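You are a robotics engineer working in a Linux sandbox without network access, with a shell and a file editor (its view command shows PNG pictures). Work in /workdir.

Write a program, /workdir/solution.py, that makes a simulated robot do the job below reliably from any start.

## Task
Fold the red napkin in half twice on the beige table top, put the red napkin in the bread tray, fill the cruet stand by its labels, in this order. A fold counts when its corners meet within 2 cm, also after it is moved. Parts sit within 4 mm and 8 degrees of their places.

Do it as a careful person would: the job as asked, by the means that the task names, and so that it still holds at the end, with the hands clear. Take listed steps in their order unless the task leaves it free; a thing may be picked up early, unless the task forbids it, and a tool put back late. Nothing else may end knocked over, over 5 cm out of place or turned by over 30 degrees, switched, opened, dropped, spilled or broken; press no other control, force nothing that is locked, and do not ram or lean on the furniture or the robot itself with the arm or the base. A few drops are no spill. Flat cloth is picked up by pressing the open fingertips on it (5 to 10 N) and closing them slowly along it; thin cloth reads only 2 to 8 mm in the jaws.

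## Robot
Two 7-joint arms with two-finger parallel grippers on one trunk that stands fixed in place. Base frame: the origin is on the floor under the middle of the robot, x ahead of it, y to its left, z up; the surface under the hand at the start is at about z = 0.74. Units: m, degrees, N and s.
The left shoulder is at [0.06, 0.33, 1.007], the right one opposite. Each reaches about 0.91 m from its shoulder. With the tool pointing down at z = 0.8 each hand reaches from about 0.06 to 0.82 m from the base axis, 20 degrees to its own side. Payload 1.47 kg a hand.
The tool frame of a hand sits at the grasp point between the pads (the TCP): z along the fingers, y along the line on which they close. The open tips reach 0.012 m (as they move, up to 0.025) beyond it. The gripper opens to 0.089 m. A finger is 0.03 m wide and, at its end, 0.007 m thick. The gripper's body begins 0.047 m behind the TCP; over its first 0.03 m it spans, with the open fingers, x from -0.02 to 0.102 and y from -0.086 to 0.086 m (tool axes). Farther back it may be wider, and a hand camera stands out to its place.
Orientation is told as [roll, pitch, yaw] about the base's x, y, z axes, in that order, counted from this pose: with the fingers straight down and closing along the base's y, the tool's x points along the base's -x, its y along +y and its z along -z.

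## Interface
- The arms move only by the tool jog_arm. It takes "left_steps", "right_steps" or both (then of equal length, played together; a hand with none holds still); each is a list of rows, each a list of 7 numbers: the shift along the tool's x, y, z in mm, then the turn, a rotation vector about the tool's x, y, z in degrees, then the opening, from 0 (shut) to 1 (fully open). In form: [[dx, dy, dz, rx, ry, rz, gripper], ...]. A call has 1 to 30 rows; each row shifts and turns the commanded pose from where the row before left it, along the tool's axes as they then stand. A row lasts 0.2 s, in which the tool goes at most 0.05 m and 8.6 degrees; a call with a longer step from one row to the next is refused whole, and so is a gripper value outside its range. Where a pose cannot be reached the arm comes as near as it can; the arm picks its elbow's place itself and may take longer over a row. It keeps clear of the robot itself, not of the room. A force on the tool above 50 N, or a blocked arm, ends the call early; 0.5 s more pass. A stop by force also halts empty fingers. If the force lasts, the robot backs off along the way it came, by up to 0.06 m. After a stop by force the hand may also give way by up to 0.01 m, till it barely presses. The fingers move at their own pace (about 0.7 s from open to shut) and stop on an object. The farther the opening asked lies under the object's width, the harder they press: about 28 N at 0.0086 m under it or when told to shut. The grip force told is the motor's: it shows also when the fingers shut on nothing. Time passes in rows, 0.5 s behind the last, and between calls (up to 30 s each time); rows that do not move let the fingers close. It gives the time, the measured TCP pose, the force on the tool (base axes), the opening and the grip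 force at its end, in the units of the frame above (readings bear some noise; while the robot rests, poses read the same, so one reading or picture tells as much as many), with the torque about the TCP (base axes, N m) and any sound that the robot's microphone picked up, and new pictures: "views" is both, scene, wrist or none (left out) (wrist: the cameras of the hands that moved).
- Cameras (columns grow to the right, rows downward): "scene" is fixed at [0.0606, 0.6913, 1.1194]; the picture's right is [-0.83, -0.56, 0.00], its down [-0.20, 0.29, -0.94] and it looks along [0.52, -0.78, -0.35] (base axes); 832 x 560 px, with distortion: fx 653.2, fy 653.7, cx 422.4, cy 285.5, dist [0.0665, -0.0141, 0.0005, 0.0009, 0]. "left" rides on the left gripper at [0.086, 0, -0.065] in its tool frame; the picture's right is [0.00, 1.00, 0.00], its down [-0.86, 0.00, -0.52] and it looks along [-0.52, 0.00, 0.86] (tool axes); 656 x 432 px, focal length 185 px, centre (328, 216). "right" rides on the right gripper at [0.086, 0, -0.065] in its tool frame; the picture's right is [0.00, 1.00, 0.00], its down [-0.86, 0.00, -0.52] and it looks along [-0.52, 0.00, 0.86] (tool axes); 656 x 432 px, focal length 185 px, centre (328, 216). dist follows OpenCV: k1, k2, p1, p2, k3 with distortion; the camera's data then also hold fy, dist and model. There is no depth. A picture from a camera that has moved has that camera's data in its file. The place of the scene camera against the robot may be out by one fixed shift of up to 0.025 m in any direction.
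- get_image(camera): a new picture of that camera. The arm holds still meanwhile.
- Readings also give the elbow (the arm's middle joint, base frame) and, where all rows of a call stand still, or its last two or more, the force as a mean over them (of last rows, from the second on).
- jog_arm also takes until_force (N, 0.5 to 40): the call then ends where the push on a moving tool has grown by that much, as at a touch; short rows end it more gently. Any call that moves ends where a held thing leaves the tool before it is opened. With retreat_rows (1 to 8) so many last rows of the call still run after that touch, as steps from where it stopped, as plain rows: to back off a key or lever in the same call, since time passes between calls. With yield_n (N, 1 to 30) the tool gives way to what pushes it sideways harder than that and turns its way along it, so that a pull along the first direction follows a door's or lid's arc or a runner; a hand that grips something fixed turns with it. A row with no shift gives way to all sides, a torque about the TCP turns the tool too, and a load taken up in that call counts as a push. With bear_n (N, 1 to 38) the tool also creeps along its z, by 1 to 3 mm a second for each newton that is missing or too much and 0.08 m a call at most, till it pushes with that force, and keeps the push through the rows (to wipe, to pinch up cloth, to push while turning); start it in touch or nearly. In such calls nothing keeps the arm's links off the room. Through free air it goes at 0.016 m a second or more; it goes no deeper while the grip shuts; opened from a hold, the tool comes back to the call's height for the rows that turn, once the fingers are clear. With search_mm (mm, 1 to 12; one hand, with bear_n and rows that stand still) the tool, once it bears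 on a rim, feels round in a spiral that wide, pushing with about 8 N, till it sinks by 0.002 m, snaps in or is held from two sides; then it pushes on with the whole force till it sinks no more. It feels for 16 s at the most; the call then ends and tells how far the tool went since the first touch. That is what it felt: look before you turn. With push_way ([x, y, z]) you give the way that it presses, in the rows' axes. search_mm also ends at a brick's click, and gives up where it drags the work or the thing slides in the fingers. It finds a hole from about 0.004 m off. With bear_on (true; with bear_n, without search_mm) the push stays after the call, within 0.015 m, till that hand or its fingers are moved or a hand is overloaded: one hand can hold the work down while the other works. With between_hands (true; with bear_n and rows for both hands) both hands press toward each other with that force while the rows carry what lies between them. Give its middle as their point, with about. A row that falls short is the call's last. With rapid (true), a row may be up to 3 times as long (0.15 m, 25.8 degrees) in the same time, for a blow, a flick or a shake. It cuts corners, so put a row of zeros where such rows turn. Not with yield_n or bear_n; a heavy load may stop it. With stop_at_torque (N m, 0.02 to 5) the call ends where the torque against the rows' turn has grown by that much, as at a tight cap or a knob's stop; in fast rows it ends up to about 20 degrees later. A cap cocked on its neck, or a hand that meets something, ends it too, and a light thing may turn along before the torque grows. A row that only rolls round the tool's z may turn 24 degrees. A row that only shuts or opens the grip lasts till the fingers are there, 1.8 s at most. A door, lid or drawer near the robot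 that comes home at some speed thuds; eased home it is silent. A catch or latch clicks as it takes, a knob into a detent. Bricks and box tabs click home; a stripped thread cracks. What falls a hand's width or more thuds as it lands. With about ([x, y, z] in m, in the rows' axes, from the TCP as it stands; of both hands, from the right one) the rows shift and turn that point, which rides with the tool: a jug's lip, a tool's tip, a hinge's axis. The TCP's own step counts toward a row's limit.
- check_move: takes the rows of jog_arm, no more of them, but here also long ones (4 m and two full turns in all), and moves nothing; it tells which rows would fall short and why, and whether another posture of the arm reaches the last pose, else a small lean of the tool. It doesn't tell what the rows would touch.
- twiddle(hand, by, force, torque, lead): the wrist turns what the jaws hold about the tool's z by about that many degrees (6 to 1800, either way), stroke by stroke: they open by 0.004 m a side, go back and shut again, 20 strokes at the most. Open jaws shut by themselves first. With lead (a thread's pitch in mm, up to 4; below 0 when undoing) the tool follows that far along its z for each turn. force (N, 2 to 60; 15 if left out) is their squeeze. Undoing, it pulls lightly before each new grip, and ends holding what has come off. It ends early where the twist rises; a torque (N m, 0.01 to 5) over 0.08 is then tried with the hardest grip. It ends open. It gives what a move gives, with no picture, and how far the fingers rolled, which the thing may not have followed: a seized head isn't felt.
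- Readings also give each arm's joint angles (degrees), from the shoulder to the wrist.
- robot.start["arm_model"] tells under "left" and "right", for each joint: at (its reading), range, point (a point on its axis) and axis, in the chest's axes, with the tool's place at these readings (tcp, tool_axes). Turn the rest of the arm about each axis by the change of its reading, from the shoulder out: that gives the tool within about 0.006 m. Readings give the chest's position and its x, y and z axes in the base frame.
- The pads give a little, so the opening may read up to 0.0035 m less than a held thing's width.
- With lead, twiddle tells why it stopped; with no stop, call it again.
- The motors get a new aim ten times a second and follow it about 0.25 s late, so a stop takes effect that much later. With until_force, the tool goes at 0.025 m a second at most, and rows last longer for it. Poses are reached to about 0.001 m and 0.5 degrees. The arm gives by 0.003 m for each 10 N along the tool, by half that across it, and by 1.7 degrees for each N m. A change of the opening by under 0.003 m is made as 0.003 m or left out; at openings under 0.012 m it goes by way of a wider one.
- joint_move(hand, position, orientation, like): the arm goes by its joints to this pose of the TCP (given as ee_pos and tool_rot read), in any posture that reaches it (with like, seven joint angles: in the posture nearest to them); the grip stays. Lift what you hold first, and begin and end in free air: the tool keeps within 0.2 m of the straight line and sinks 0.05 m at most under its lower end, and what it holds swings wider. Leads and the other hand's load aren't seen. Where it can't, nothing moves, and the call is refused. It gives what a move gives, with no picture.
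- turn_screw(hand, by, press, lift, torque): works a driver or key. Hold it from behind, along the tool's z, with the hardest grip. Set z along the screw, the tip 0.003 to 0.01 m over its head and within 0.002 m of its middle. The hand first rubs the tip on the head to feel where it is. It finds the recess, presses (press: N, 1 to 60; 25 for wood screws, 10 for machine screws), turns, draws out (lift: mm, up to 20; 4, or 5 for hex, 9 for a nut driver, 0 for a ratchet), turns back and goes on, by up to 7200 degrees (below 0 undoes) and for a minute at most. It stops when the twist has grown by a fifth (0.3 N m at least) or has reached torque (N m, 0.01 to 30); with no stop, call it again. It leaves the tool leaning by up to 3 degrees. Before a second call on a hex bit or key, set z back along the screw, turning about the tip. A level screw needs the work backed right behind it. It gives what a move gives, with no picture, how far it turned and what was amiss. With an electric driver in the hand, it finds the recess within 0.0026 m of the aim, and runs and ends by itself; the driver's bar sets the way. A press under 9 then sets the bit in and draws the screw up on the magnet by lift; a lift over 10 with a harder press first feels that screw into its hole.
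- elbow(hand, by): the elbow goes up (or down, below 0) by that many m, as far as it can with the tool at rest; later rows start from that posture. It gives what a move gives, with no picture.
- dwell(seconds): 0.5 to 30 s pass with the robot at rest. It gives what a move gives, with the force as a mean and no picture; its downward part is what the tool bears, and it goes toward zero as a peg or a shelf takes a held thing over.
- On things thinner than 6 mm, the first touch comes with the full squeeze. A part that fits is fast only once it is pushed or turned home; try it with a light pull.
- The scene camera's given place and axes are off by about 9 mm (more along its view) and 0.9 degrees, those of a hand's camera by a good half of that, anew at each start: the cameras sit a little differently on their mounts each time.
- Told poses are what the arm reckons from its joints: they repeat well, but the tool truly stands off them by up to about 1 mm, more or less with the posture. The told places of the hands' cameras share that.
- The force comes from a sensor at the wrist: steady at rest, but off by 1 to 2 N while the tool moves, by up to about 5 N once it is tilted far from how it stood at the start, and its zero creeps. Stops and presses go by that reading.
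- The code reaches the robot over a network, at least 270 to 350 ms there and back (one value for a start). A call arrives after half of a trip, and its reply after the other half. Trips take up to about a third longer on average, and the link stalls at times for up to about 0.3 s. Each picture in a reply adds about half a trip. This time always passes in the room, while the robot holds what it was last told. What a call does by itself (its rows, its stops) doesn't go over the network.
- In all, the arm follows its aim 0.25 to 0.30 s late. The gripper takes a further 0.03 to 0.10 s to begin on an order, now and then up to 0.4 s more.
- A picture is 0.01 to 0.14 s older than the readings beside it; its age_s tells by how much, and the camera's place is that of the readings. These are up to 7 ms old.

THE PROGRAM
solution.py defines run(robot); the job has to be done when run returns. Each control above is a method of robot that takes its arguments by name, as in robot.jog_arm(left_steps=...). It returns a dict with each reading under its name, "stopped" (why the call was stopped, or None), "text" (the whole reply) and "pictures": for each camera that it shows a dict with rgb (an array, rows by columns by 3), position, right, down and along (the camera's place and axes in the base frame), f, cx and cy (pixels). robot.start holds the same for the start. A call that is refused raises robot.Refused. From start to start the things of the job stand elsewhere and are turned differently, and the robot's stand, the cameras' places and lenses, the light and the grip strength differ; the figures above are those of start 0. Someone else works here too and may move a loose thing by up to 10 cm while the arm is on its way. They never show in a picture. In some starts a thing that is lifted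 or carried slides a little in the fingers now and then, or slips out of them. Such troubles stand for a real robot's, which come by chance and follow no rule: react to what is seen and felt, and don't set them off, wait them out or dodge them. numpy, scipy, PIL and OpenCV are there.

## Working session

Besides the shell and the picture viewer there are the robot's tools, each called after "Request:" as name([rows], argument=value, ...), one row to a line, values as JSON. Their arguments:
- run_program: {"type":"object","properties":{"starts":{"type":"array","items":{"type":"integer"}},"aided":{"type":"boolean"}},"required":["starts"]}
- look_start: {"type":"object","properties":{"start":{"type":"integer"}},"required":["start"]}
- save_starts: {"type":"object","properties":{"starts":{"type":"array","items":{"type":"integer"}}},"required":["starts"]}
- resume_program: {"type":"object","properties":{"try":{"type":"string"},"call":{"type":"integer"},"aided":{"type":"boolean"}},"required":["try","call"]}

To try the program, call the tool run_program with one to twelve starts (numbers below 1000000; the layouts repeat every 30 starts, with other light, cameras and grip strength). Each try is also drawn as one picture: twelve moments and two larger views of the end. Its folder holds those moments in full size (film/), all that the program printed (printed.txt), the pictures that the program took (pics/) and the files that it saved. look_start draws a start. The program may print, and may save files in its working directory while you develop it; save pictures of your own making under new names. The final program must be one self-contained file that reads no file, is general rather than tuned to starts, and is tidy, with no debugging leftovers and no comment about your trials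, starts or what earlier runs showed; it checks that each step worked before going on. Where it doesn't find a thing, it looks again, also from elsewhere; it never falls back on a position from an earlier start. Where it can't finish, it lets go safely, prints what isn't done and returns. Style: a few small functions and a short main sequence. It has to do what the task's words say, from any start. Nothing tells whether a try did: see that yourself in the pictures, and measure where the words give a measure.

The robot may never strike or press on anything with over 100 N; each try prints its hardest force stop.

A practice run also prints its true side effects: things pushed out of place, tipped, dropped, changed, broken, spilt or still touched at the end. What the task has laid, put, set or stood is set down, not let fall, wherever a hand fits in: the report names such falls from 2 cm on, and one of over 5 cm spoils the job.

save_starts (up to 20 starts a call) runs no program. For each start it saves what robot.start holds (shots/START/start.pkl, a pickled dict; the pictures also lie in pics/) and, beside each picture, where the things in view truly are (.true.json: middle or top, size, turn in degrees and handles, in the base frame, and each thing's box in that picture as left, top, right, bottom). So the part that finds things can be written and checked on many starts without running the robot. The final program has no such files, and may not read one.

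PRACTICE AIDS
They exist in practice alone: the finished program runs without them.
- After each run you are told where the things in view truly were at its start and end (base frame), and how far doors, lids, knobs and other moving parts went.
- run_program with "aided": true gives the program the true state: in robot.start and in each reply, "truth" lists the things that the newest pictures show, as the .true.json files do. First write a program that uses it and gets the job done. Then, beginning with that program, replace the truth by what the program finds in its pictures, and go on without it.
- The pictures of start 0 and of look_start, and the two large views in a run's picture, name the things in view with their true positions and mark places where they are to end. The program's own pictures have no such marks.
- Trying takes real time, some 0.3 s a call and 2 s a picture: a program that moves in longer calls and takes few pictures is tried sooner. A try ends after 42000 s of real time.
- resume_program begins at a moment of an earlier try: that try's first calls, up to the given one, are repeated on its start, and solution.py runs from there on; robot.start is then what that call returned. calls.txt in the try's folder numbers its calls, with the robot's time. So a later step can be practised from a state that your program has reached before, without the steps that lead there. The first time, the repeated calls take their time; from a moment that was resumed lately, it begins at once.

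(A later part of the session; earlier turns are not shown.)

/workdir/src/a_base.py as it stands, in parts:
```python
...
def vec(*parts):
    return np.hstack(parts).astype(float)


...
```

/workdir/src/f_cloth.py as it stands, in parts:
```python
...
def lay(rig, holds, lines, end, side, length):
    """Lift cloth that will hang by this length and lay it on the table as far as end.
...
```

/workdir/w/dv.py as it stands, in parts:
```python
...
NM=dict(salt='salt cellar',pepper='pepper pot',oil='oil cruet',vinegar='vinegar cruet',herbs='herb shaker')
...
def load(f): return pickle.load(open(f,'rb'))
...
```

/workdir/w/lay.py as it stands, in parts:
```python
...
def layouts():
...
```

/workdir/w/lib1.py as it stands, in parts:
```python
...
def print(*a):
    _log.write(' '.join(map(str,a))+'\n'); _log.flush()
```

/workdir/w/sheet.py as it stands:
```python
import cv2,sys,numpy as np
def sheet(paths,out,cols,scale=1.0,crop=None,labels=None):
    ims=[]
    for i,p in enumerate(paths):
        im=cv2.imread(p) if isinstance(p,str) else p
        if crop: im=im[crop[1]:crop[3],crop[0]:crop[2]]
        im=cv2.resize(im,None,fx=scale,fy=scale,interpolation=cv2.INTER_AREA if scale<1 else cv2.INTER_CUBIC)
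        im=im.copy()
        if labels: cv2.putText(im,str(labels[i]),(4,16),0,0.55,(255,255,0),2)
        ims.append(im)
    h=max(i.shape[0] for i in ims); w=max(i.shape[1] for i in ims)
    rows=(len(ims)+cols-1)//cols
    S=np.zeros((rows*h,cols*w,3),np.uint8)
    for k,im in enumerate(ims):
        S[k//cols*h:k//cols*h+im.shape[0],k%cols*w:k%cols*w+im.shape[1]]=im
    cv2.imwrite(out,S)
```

View /workdir/w/a.jpg

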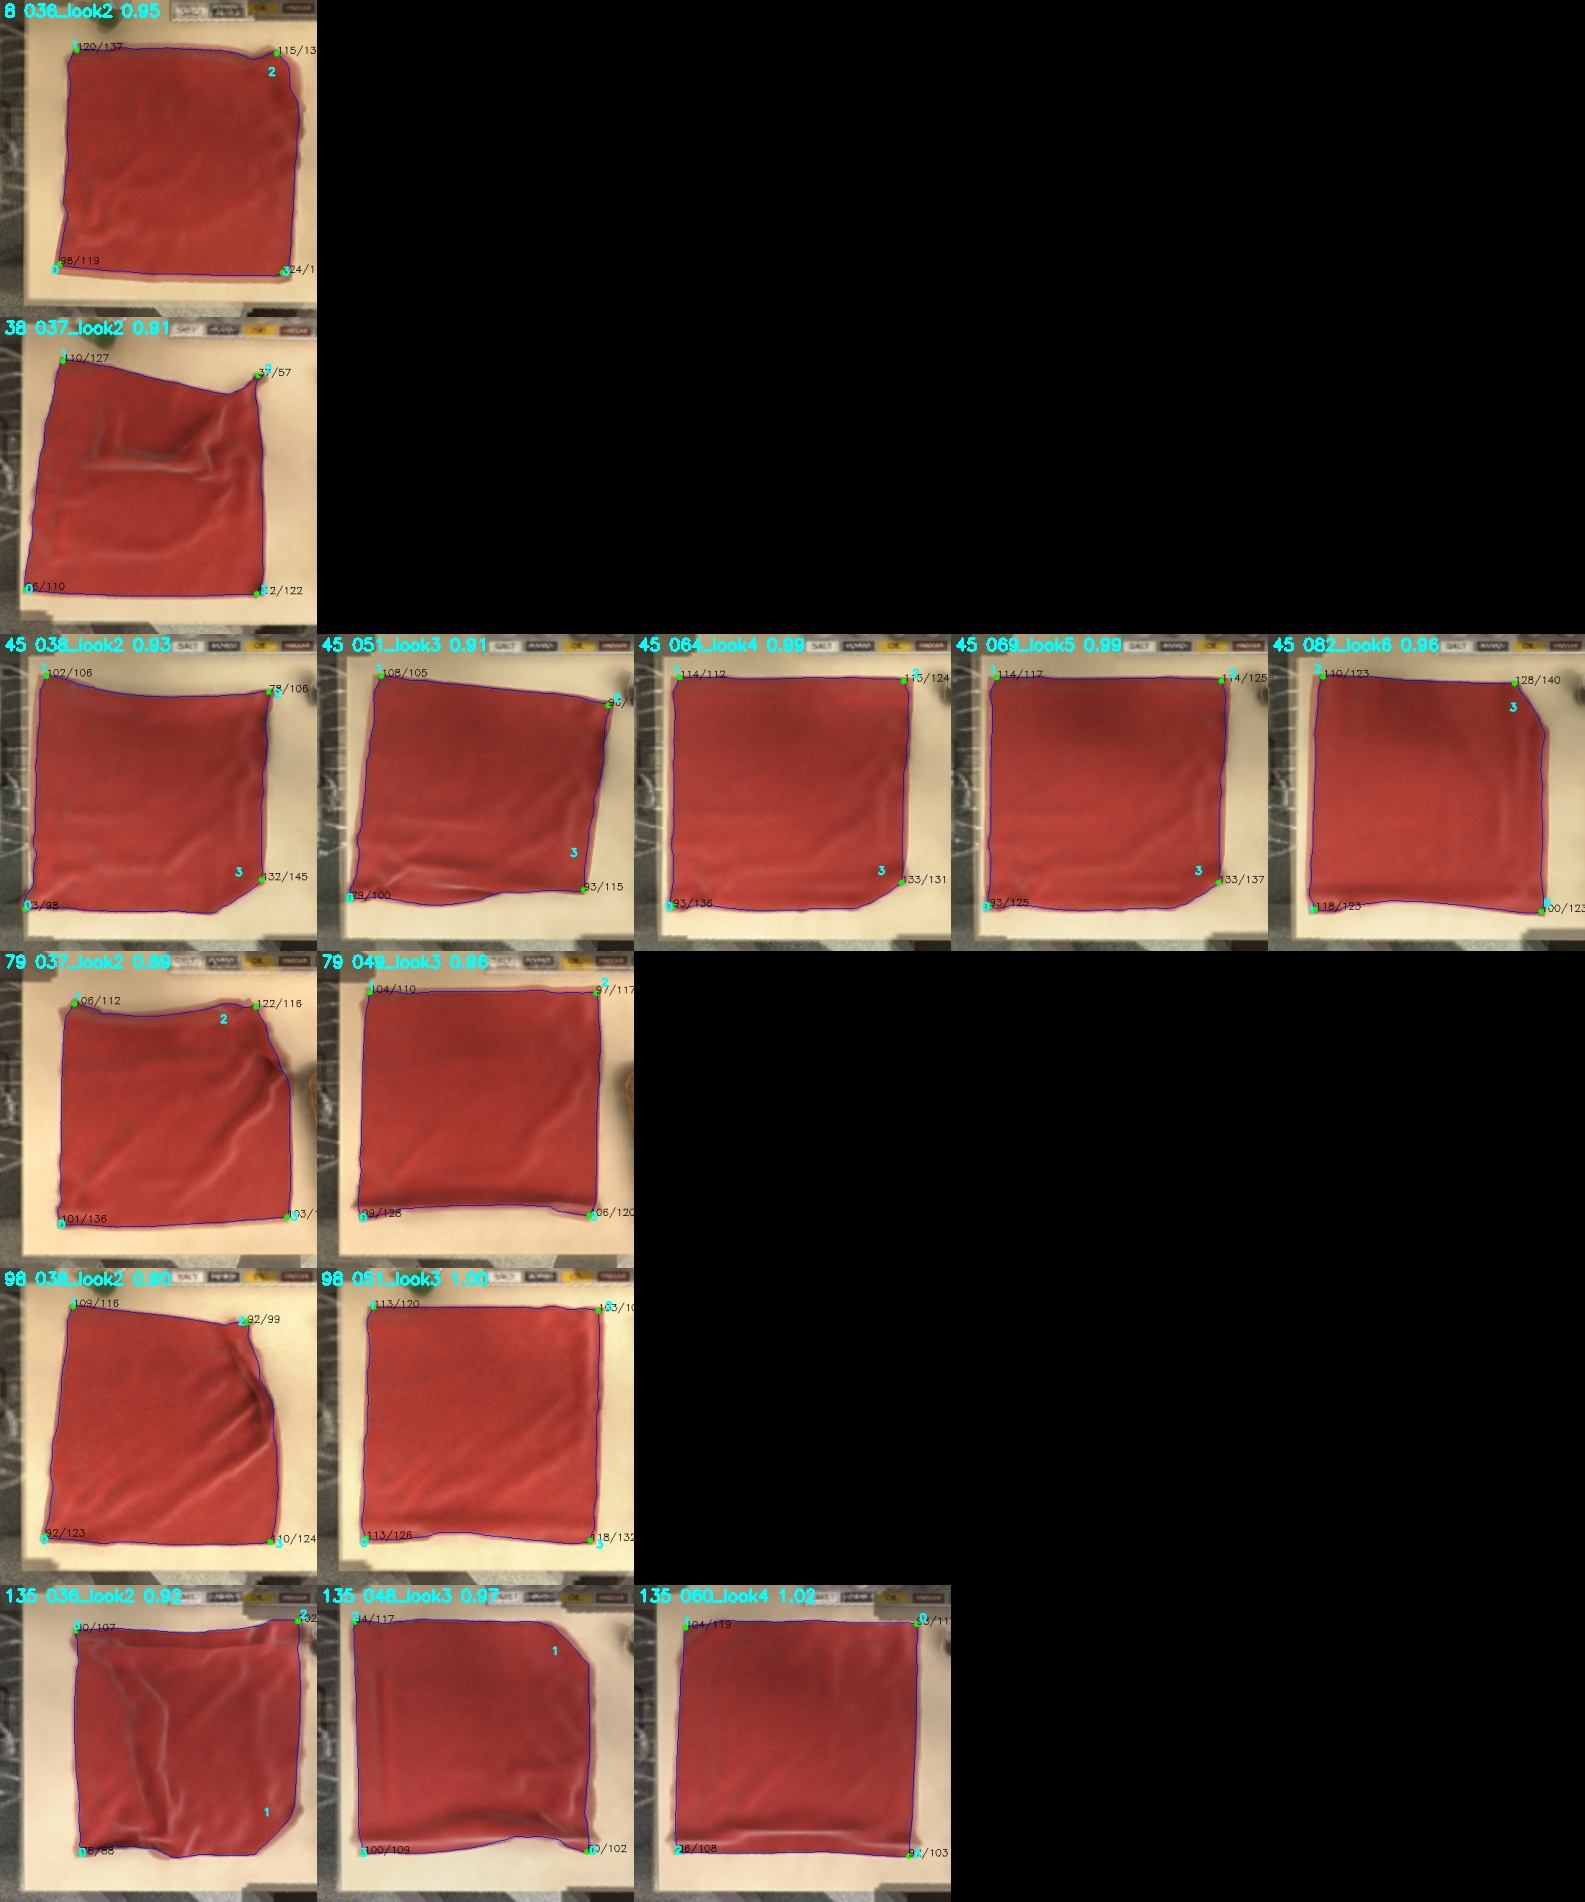

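```bash
cd /workdir; cat > w/q1.py <<'E'
exec(open('w/dv.py').read())
import sys
ims=[];lab=[]
crop=[int(x) for x in sys.argv[3].split(',')] if sys.argv[3]!='-' else None
for pat in sys.argv[4:]:
  for f in sorted(glob.glob('runs/'+pat)):
    im=pickle.load(open(f,'rb'))['pic']['rgb'][...,::-1]; ims.append(im); lab.append(f.split('start')[1].replace('shot_','')[:-4])
sheet(ims,'w/a.jpg',int(sys.argv[1]),float(sys.argv[2]),crop=crop,labels=lab)
E
python3 w/q1.py 4 .8 150,0,750,500 '025_start45/shot_0[2-9]*scene_hang.pkl' '025_start135/shot_0[245]*scene_hang.pkl'; grep "NAP" runs/025_start45/log.txt | cut -c1-130 | head -14; grep -c . runs/025_start45/log.txt
```

```text
  NAP  [[0.4, 0.266, 0.759], [0.472, 0.192, 0.741], [0.584, 0.122, 0.741], [0.462, 0.236, 0.772]] top 0.802 mm [ 55  70 105 132 17
  NAP hang [[0.638, 0.402, 0.996], [0.628, 0.312, 0.814], [0.708, 0.083, 0.966], [0.628, 0.253, 0.928]] top 1.022 mm [128 164 192 
  NAP laid [[0.368, 0.401, 0.75], [0.535, 0.315, 0.743], [0.419, 0.034, 0.777], [0.416, 0.249, 0.741]] top 0.779 mm [136 160 188 2
  NAP  [[0.375, 0.394, 0.743], [0.536, 0.313, 0.743], [0.432, 0.016, 0.744], [0.417, 0.249, 0.741]] top 0.776 mm [135 151 180 234 
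  NAP hang [[0.279, 0.404, 0.755], [0.304, 0.385, 1.032], [0.292, 0.059, 1.045], [0.297, 0.095, 0.75]] top 1.057 mm [279 297 310 3
  NAP laid [[0.321, 0.404, 0.749], [0.628, 0.383, 0.741], [0.612, 0.058, 0.748], [0.369, 0.114, 0.741]] top 0.763 mm [249 294 308 
  NAP  [[0.324, 0.407, 0.749], [0.653, 0.385, 0.742], [0.618, 0.06, 0.741], [0.37, 0.114, 0.741]] top 0.76 mm [254 297 327 330 392
  NAP hang [[0.671, 0.394, 1.041], [0.685, 0.358, 0.749], [0.677, 0.032, 0.789], [0.681, 0.082, 1.005]] top 1.057 mm [222 295 314 
  NAP laid [[0.352, 0.395, 0.742], [0.655, 0.357, 0.742], [0.614, 0.027, 0.741], [0.398, 0.083, 0.741]] top 0.76 mm [223 305 315 3
  NAP  [[0.334, 0.4, 0.747], [0.653, 0.36, 0.742], [0.612, 0.029, 0.741], [0.397, 0.089, 0.741]] top 0.757 mm [223 317 322 334 373
  NAP hang [[0.277, 0.393, 0.75], [0.299, 0.392, 1.031], [0.296, 0.054, 1.03], [0.303, 0.075, 0.761]] top 1.055 mm [270 282 319 33
  NAP laid [[0.319, 0.395, 0.742], [0.622, 0.391, 0.741], [0.622, 0.057, 0.74], [0.372, 0.102, 0.741]] top 0.763 mm [254 298 303 3
  NAP  [[0.322, 0.397, 0.742], [0.651, 0.387, 0.741], [0.646, 0.054, 0.741], [0.372, 0.102, 0.741]] top 0.752 mm [278 299 329 333 
  NAP  [[0.322, 0.397, 0.742], [0.651, 0.387, 0.741], [0.646, 0.054, 0.741], [0.372, 0.102, 0.741]] top 0.752 mm [278 299 329 333 
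102
```

View /workdir/w/a.jpg

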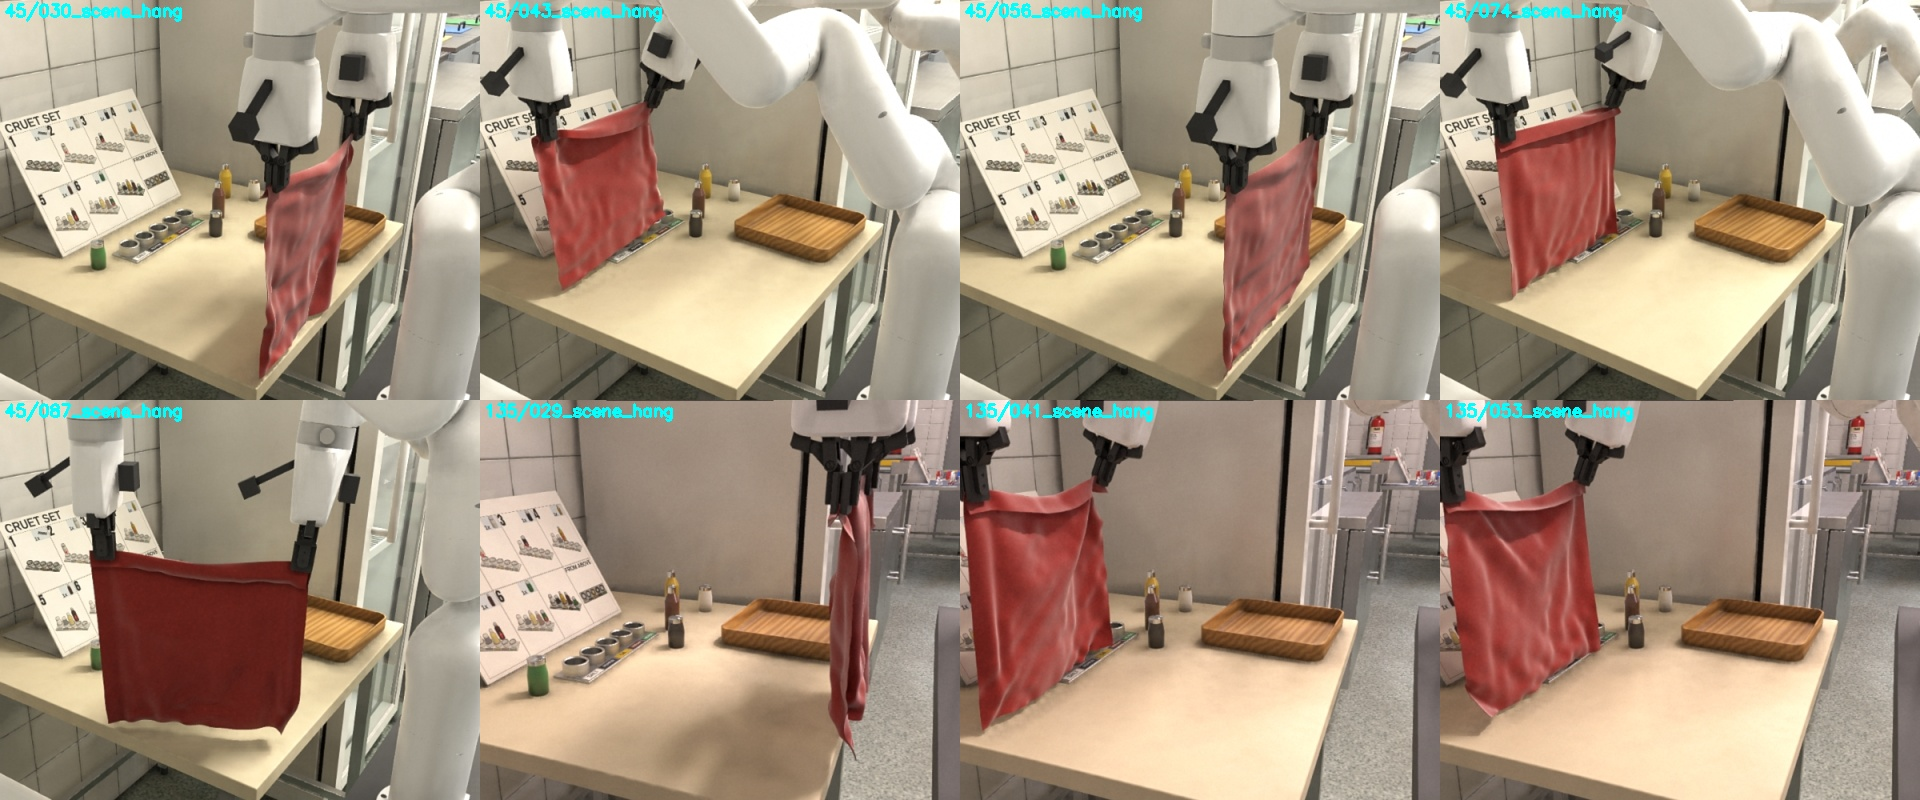

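```bash
cd /workdir; python3 w/q1.py 4 1 130,60,530,360 '025_start45/shot_0[89]*_half.pkl' '025_start45/shot_09*t_laid.pkl' '025_start98/shot_0[56]*_half.pkl' '025_start98/shot_06*t_laid.pkl' '025_start38/shot_04*_half.pkl' '025_start38/shot_04*t_laid.pkl'; grep -A22 "ROUND 6" runs/025_start45/log.txt | grep NAP | cut -c1-130
```

```text
  NAP  [[0.327, 0.058, 0.741], [0.317, 0.385, 0.741], [0.652, 0.376, 0.741], [0.599, 0.105, 0.741]] top 0.753 mm [276 276 327 335 
  NAP hang [[0.283, 0.276, 1.016], [0.579, 0.416, 1.031], [0.572, 0.41, 0.747], [0.292, 0.31, 0.774]] top 1.056 mm [245 284 299 32
  NAP half [[0.342, 0.141, 0.803], [0.635, 0.291, 0.816], [0.579, 0.4, 0.741], [0.299, 0.248, 0.766]] top 0.841 mm [121 144 320 32
  NAP laid [[0.313, 0.204, 0.742], [0.593, 0.378, 0.742], [0.579, 0.401, 0.741], [0.29, 0.243, 0.749]] top 0.759 mm [ 27  46 329 3
  NAP  [[0.316, 0.201, 0.742], [0.575, 0.403, 0.742], [0.576, 0.407, 0.741], [0.288, 0.243, 0.748]] top 0.759 mm [  4  51 328 329 
  NAP pinched [[0.347, 0.222, 0.754], [0.572, 0.402, 0.742], [0.572, 0.406, 0.741], [0.333, 0.263, 0.758]] top 0.783 mm [  4  44 2
  NAP hang [[0.347, 0.196, 1.025], [0.342, 0.252, 0.746], [0.319, 0.251, 0.741], [0.334, 0.237, 1.029]] top 1.055 mm [ 24  43 284 
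  NAP half [[0.48, 0.259, 0.815], [0.381, 0.273, 0.741], [0.32, 0.253, 0.741], [0.467, 0.3, 0.818]] top 0.844 mm [ 43  64 119 124 
```

View /workdir/w/a.jpg

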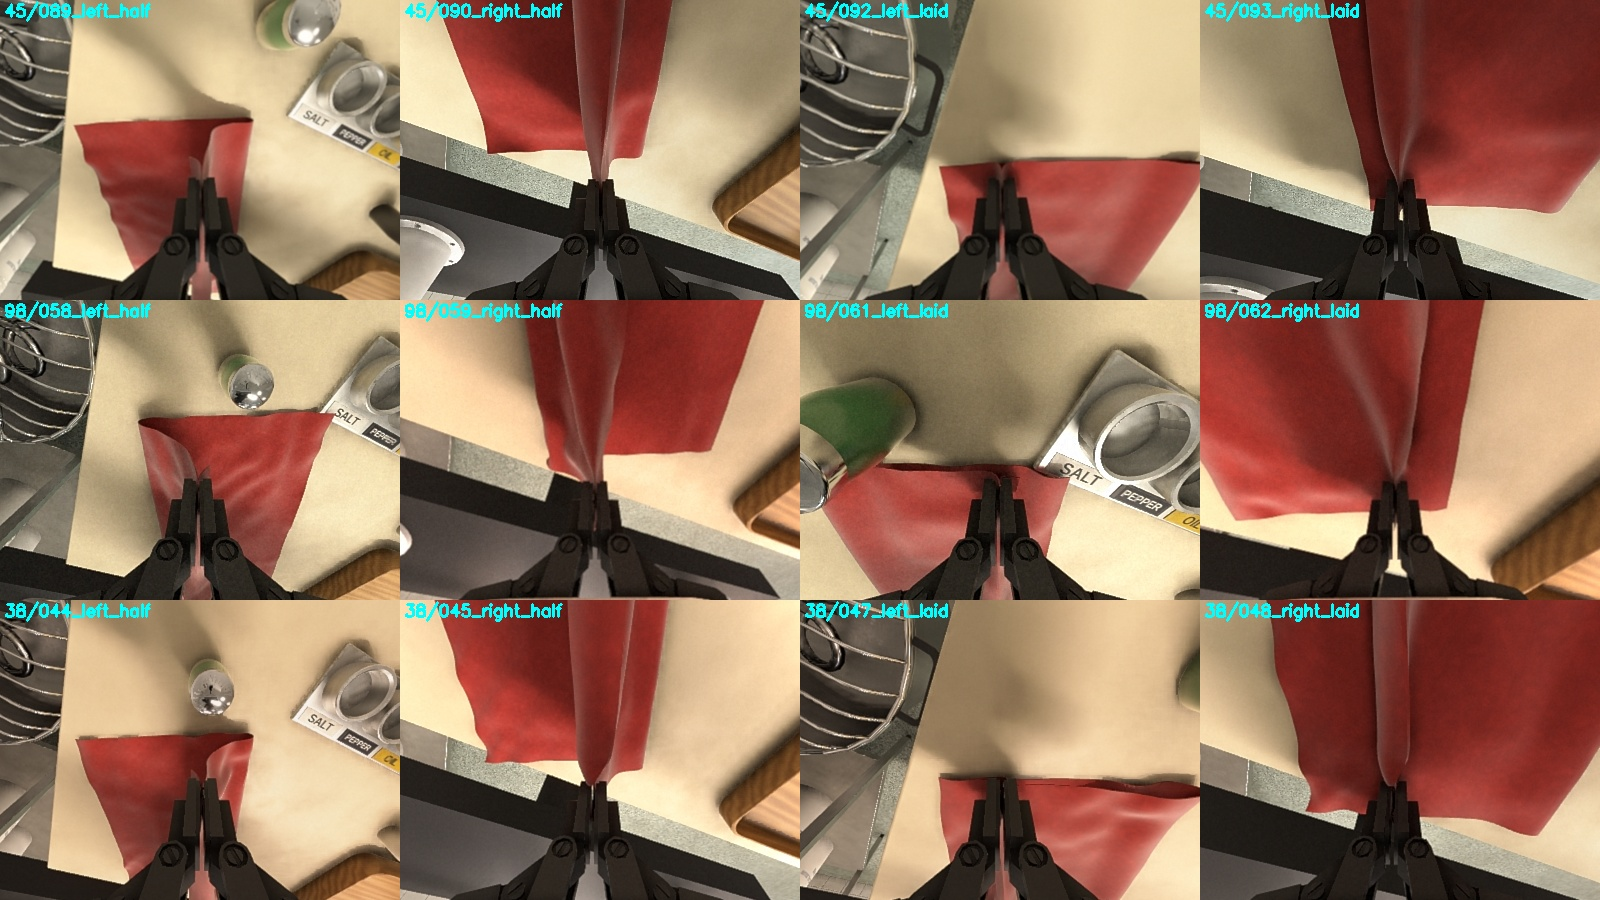

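```bash
cd /workdir; cat w/lay.py; cat w/n5.py; python3 - <<'E'
exec(open('w/dv.py').read()); exec(open('w/lay.py').read())
E
```

```text
import json
def layouts():
    out={}
    for s in range(30):
        th={}
        for f in glob.glob(f'/workdir/shots/{s}/**/*.true.json',recursive=True):
            d=json.load(open(f))
            for t in (d['things'] if isinstance(d,dict) else d): th[t['name']]=t
        if th: out[s]=th
    return out
def scene_of(th):
    T=vec(th['beige table top']['top'][:2]); tr=th.get('bread tray'); st=th['cruet stand']['centre'][:2]
    return Scene(T,vec(st,0)+(.009,0,0),vec(tr['centre'][:2],wrap(tr['yaw'],0,90)),{n:vec(th[NM[n]]['centre'][:2]) for n in NM if NM[n] in th})
# dry run of the cloth steps with a kinematic stand-in
exec(open('w/dv.py').read())
def log(*a): print('   ',*a)
def peek(*a): pass
def nap(*a): pass
STROKE={1:0,2:3,4:4};INSET=.02
def log(*a): pass
exec(open('w/lay.py').read())
class Fake(Rig):
    def __init__(s,st):
        s.arms={h:Arm(st,h) for h in HANDS}; s.opening=dict.fromkeys(HANDS,OPEN); s.p={}; s.scene=None; s.bad=[]; s.robot=s; s.w=.05
    def pose(s,h): return s.p[h].copy()
    def rest(s,h): s.p[h]=vec(.135,-.275,1.3,0,0,0)
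    def width(s,h): return s.w
    def move(s,ways,step=.04,**o):
        ways={h:w if isinstance(w,list) else [w] for h,w in ways.items()}
        for pts in itertools.zip_longest(*ways.values(),fillvalue={}):
            a=dict(s.p)
            if 'opening' in pts[0]: s.w=max(pts[0]['opening'],.004)
            for h,p in zip(ways,pts): s.p[h]=waypoint(vec(s.p[h],0),p)[:6]
            for f in (.5,1):
                P={h:a[h]+f*(s.p[h]-a[h]) for h in HANDS}
                for h in ways:
                    arm=s.arms[h]; q,ok=arm.inverse(P[h][None],0); c=arm.clearance(q,.04,furniture(s.scene.table))[0]
                    if not ok[0] or c<0: s.bad.append((h,P[h].round(2).tolist(),bool(ok[0]),round(float(c),3)))
                (l,r),(rr,_)=(hand_balls(P[h][:3],tool_axes(P[h]),.04) for h in HANDS); g=(norm(l[:,None]-rr)-r[:,None]-r).min()
                if g<.02: s.bad.append(('gap',round(float(g),3),P['left'].round(2).tolist(),P['right'].round(2).tolist()))
class Shape(Napkin):
    def __init__(s,c,a,b,turn):
        k=c+np.array([(-a,-b),(a,-b),(a,b),(-a,b),(-a,-b)])/2@np.array([heading(turn),heading(turn+90)])
        s.outline=np.concatenate([np.linspace(p,q,int(norm(p-q)/.002),endpoint=False) for p,q in zip(k,k[1:])]); s.area=a*b/SIDE**2

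def free_corners(rig,place,way):
    u=unit(rig.p['left'][:2]-rig.p['right'][:2]); h=norm(rig.p['left'][:2]-rig.p['right'][:2])/2+.012
    return np.array([place+.095*way+h*u,place+.095*way-h*u])
def scenes():
    seen=set()
    for f in sorted(glob.glob('runs/00[1-7]_*/shot_*survey.pkl')): pass
    for s,th in layouts().items():
        try: sc=scene_of(th); sc.cruets={}; yield s,sc
        except Exception: pass
if __name__=='__main__':
  st=load('shots/0/start.pkl')
  for s,sc in scenes():
    if s not in (0,2,3,12,13,16,22,28,11,15,18): continue
    for side in (1,-1):
        T=sc.table; rig=Fake(st); rig.scene=sc
        def home(): rig.p={h:vec(T+SPREAD_AT+(0,.1*a.sign),1.03,90*a.sign,0,0) for h,a in rig.arms.items()}
        def rep(t):
            if rig.bad: print(s,T,side,t,len(rig.bad),rig.bad[0])
            rig.bad=[]
        try:
            home(); hem=fold(rig,sc,clean_edge(Shape(T+SPREAD_AT,.318,.318,0),side),1,FOLD_LINE); rep('F1')
            home(); op=fold(rig,sc,short_end(rig,sc,Shape(T+FOLD_AT,.32,.155,FOLD_LINE)),2,FOLD_LINE+90); rep('F2')
            home(); put_in_tray(rig,sc,Shape(T+FOLD_AT,.16,.16,FOLD_LINE),hem,op); rep('tray %d'%op[0].round())
        except Exception as e: print(s,T,side,'EXC',repr(e)[:90])
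```

```bash
cd /workdir; python3 - <<'E'
exec(open('w/dv.py').read()); exec(open('w/lay.py').read())
for s,th in layouts().items():
    if 'beige table top' not in th: print(s,'?'); continue
    T=vec(th['beige table top']['top'][:2]); r=lambda n:' '.join('%4.0f'%x for x in 1000*(vec(th[n]['centre'][:2])-T)) if n in th else '   ?    ?'
    print('%2d'%s,T.round(2),'nap',r('red napkin'),'tray',r('bread tray'),'|',' |'.join(r(n) for n in NM.values()))
E
```

```text
 0 [ 0.66 -0.05] nap -176  178 tray -227 -200 |  185 -277 |-176  -20 |  18 -202 |  74 -156 |  66  215
 1 [0.66 0.  ] nap -153  167 tray -221 -190 |  -46    1 | -55 -167 |  73 -163 | -35  -89 |  91  200
 2 [0.61 0.05] nap -118   71 tray -214 -142 |   -2 -305 |  -1 -142 |  68 -220 | 123 -156 |  87  234
 3 [ 0.66 -0.05] nap -193  143 tray -202 -212 | -100  -38 |  65 -302 |   8 -209 |  25 -137 | -51  201
 4 [0.66 0.  ] nap -120  117 tray -242 -205 |   16 -221 | 128 -119 |  13 -284 | -20 -142 | -40  285
 5 [ 0.71 -0.05] nap -170   95 tray -189 -149 |  -65 -309 | -25 -213 |  47 -221 |  12 -138 | -44    6
 6 [ 0.66 -0.05] nap -181  128 tray -221 -178 |  -39 -272 |  21 -178 |  80 -139 | -32   -8 |-114  284
 7 [ 0.66 -0.05] nap -144  149 tray -213 -201 |  -43   34 | -37  -79 |  54 -216 | 115 -173 |  86  246
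 8 [ 0.66 -0.05] nap -208  115 tray -220 -200 |  -59  -87 |  52 -298 | 123 -318 |  75 -148 |  15  245
 9 [0.66 0.  ] nap -179   68 tray -224 -203 |   24 -165 |  82 -275 | -18 -258 |-122  -34 | -40  191
10 [0.66 0.  ] nap -183   75 tray -244 -199 |   76 -173 |  50 -259 | -36 -284 |   8 -134 | -21  315
11 [ 0.61 -0.05] nap -185  117 tray -168 -197 |   57 -307 | 101 -243 |  20 -208 |  35 -154 | -43  100
12 [ 0.71 -0.05] nap -114  170 tray -200 -222 |  -26  -38 | -32   67 |  27 -172 | -36 -147 |  54  221
13 [0.56 0.  ] nap -114  169 tray -143 -212 |  -53  -36 | 103 -130 |  44 -282 |  42 -163 | -29  279
14 [0.56 0.  ] nap -167   77 tray -183 -209 |   99 -314 | -63  -40 |  19 -142 |  93 -180 |  15  253
15 [0.66 0.05] nap -166  126 tray -233 -200 |   -7 -287 | -41  -52 |  64 -261 |   8 -140 |  73  210
16 [0.56 0.  ] nap  -91   56 tray -233 -177 |  -35 -231 | -38 -153 |  51 -273 |  56 -204 | -72  300
17 [0.71 0.05] nap -165  137 tray    ?    ? |  -32   -2 | -26  -62 | -48 -311 |   2 -158 | -11  206
18 [ 0.61 -0.05] nap -197  147 tray -199 -186 |   52 -241 |  15  209 |  20 -321 |  53 -147 | -96  263
19 [ 0.61 -0.05] nap  -99  166 tray -220 -171 |  -27 -301 | -40 -176 |  30 -261 |  42 -196 | 129  116
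20 [0.56 0.  ] nap -178  122 tray    ?    ? |   68 -177 | -46 -220 |  40 -289 | -38  -22 | 103  291
21 [0.66 0.  ] nap -144  185 tray -226 -164 |  137 -276 |  79 -213 | -13 -229 | -12 -155 | -55   -2
22 [0.71 0.1 ] nap -122  174 tray -244 -126 |    5 -254 | -66  -16 | -69 -201 | -40 -125 | -26  260
23 [0.61 0.  ] nap -123  107 tray -225 -184 |    1 -196 |  -3 -281 |  82 -156 | -61  -12 |  79  223
24 [ 0.71 -0.05] nap -157  134 tray -232 -206 |  -38  -70 | -38   19 | -26 -289 | -39 -196 |  22  222
25 [ 0.61 -0.05] nap -181  148 tray -227 -183 |   23 -132 | -34   79 |  87 -201 | -63  -48 | 120  -48
26 [0.66 0.  ] nap -193  135 tray -235 -183 |   85 -134 | 127  -26 |  52 -293 | -22 -116 | -18  116
27 ?
28 [ 0.61 -0.05] nap -132  169 tray -161 -225 |   11 -224 | -43  -62 |  72 -240 |  90 -144 |  81  277
29 [0.56 0.  ] nap -168  153 tray -235 -181 |  -29   67 | 110 -163 | -63 -240 | -11 -179 |  36  256
```

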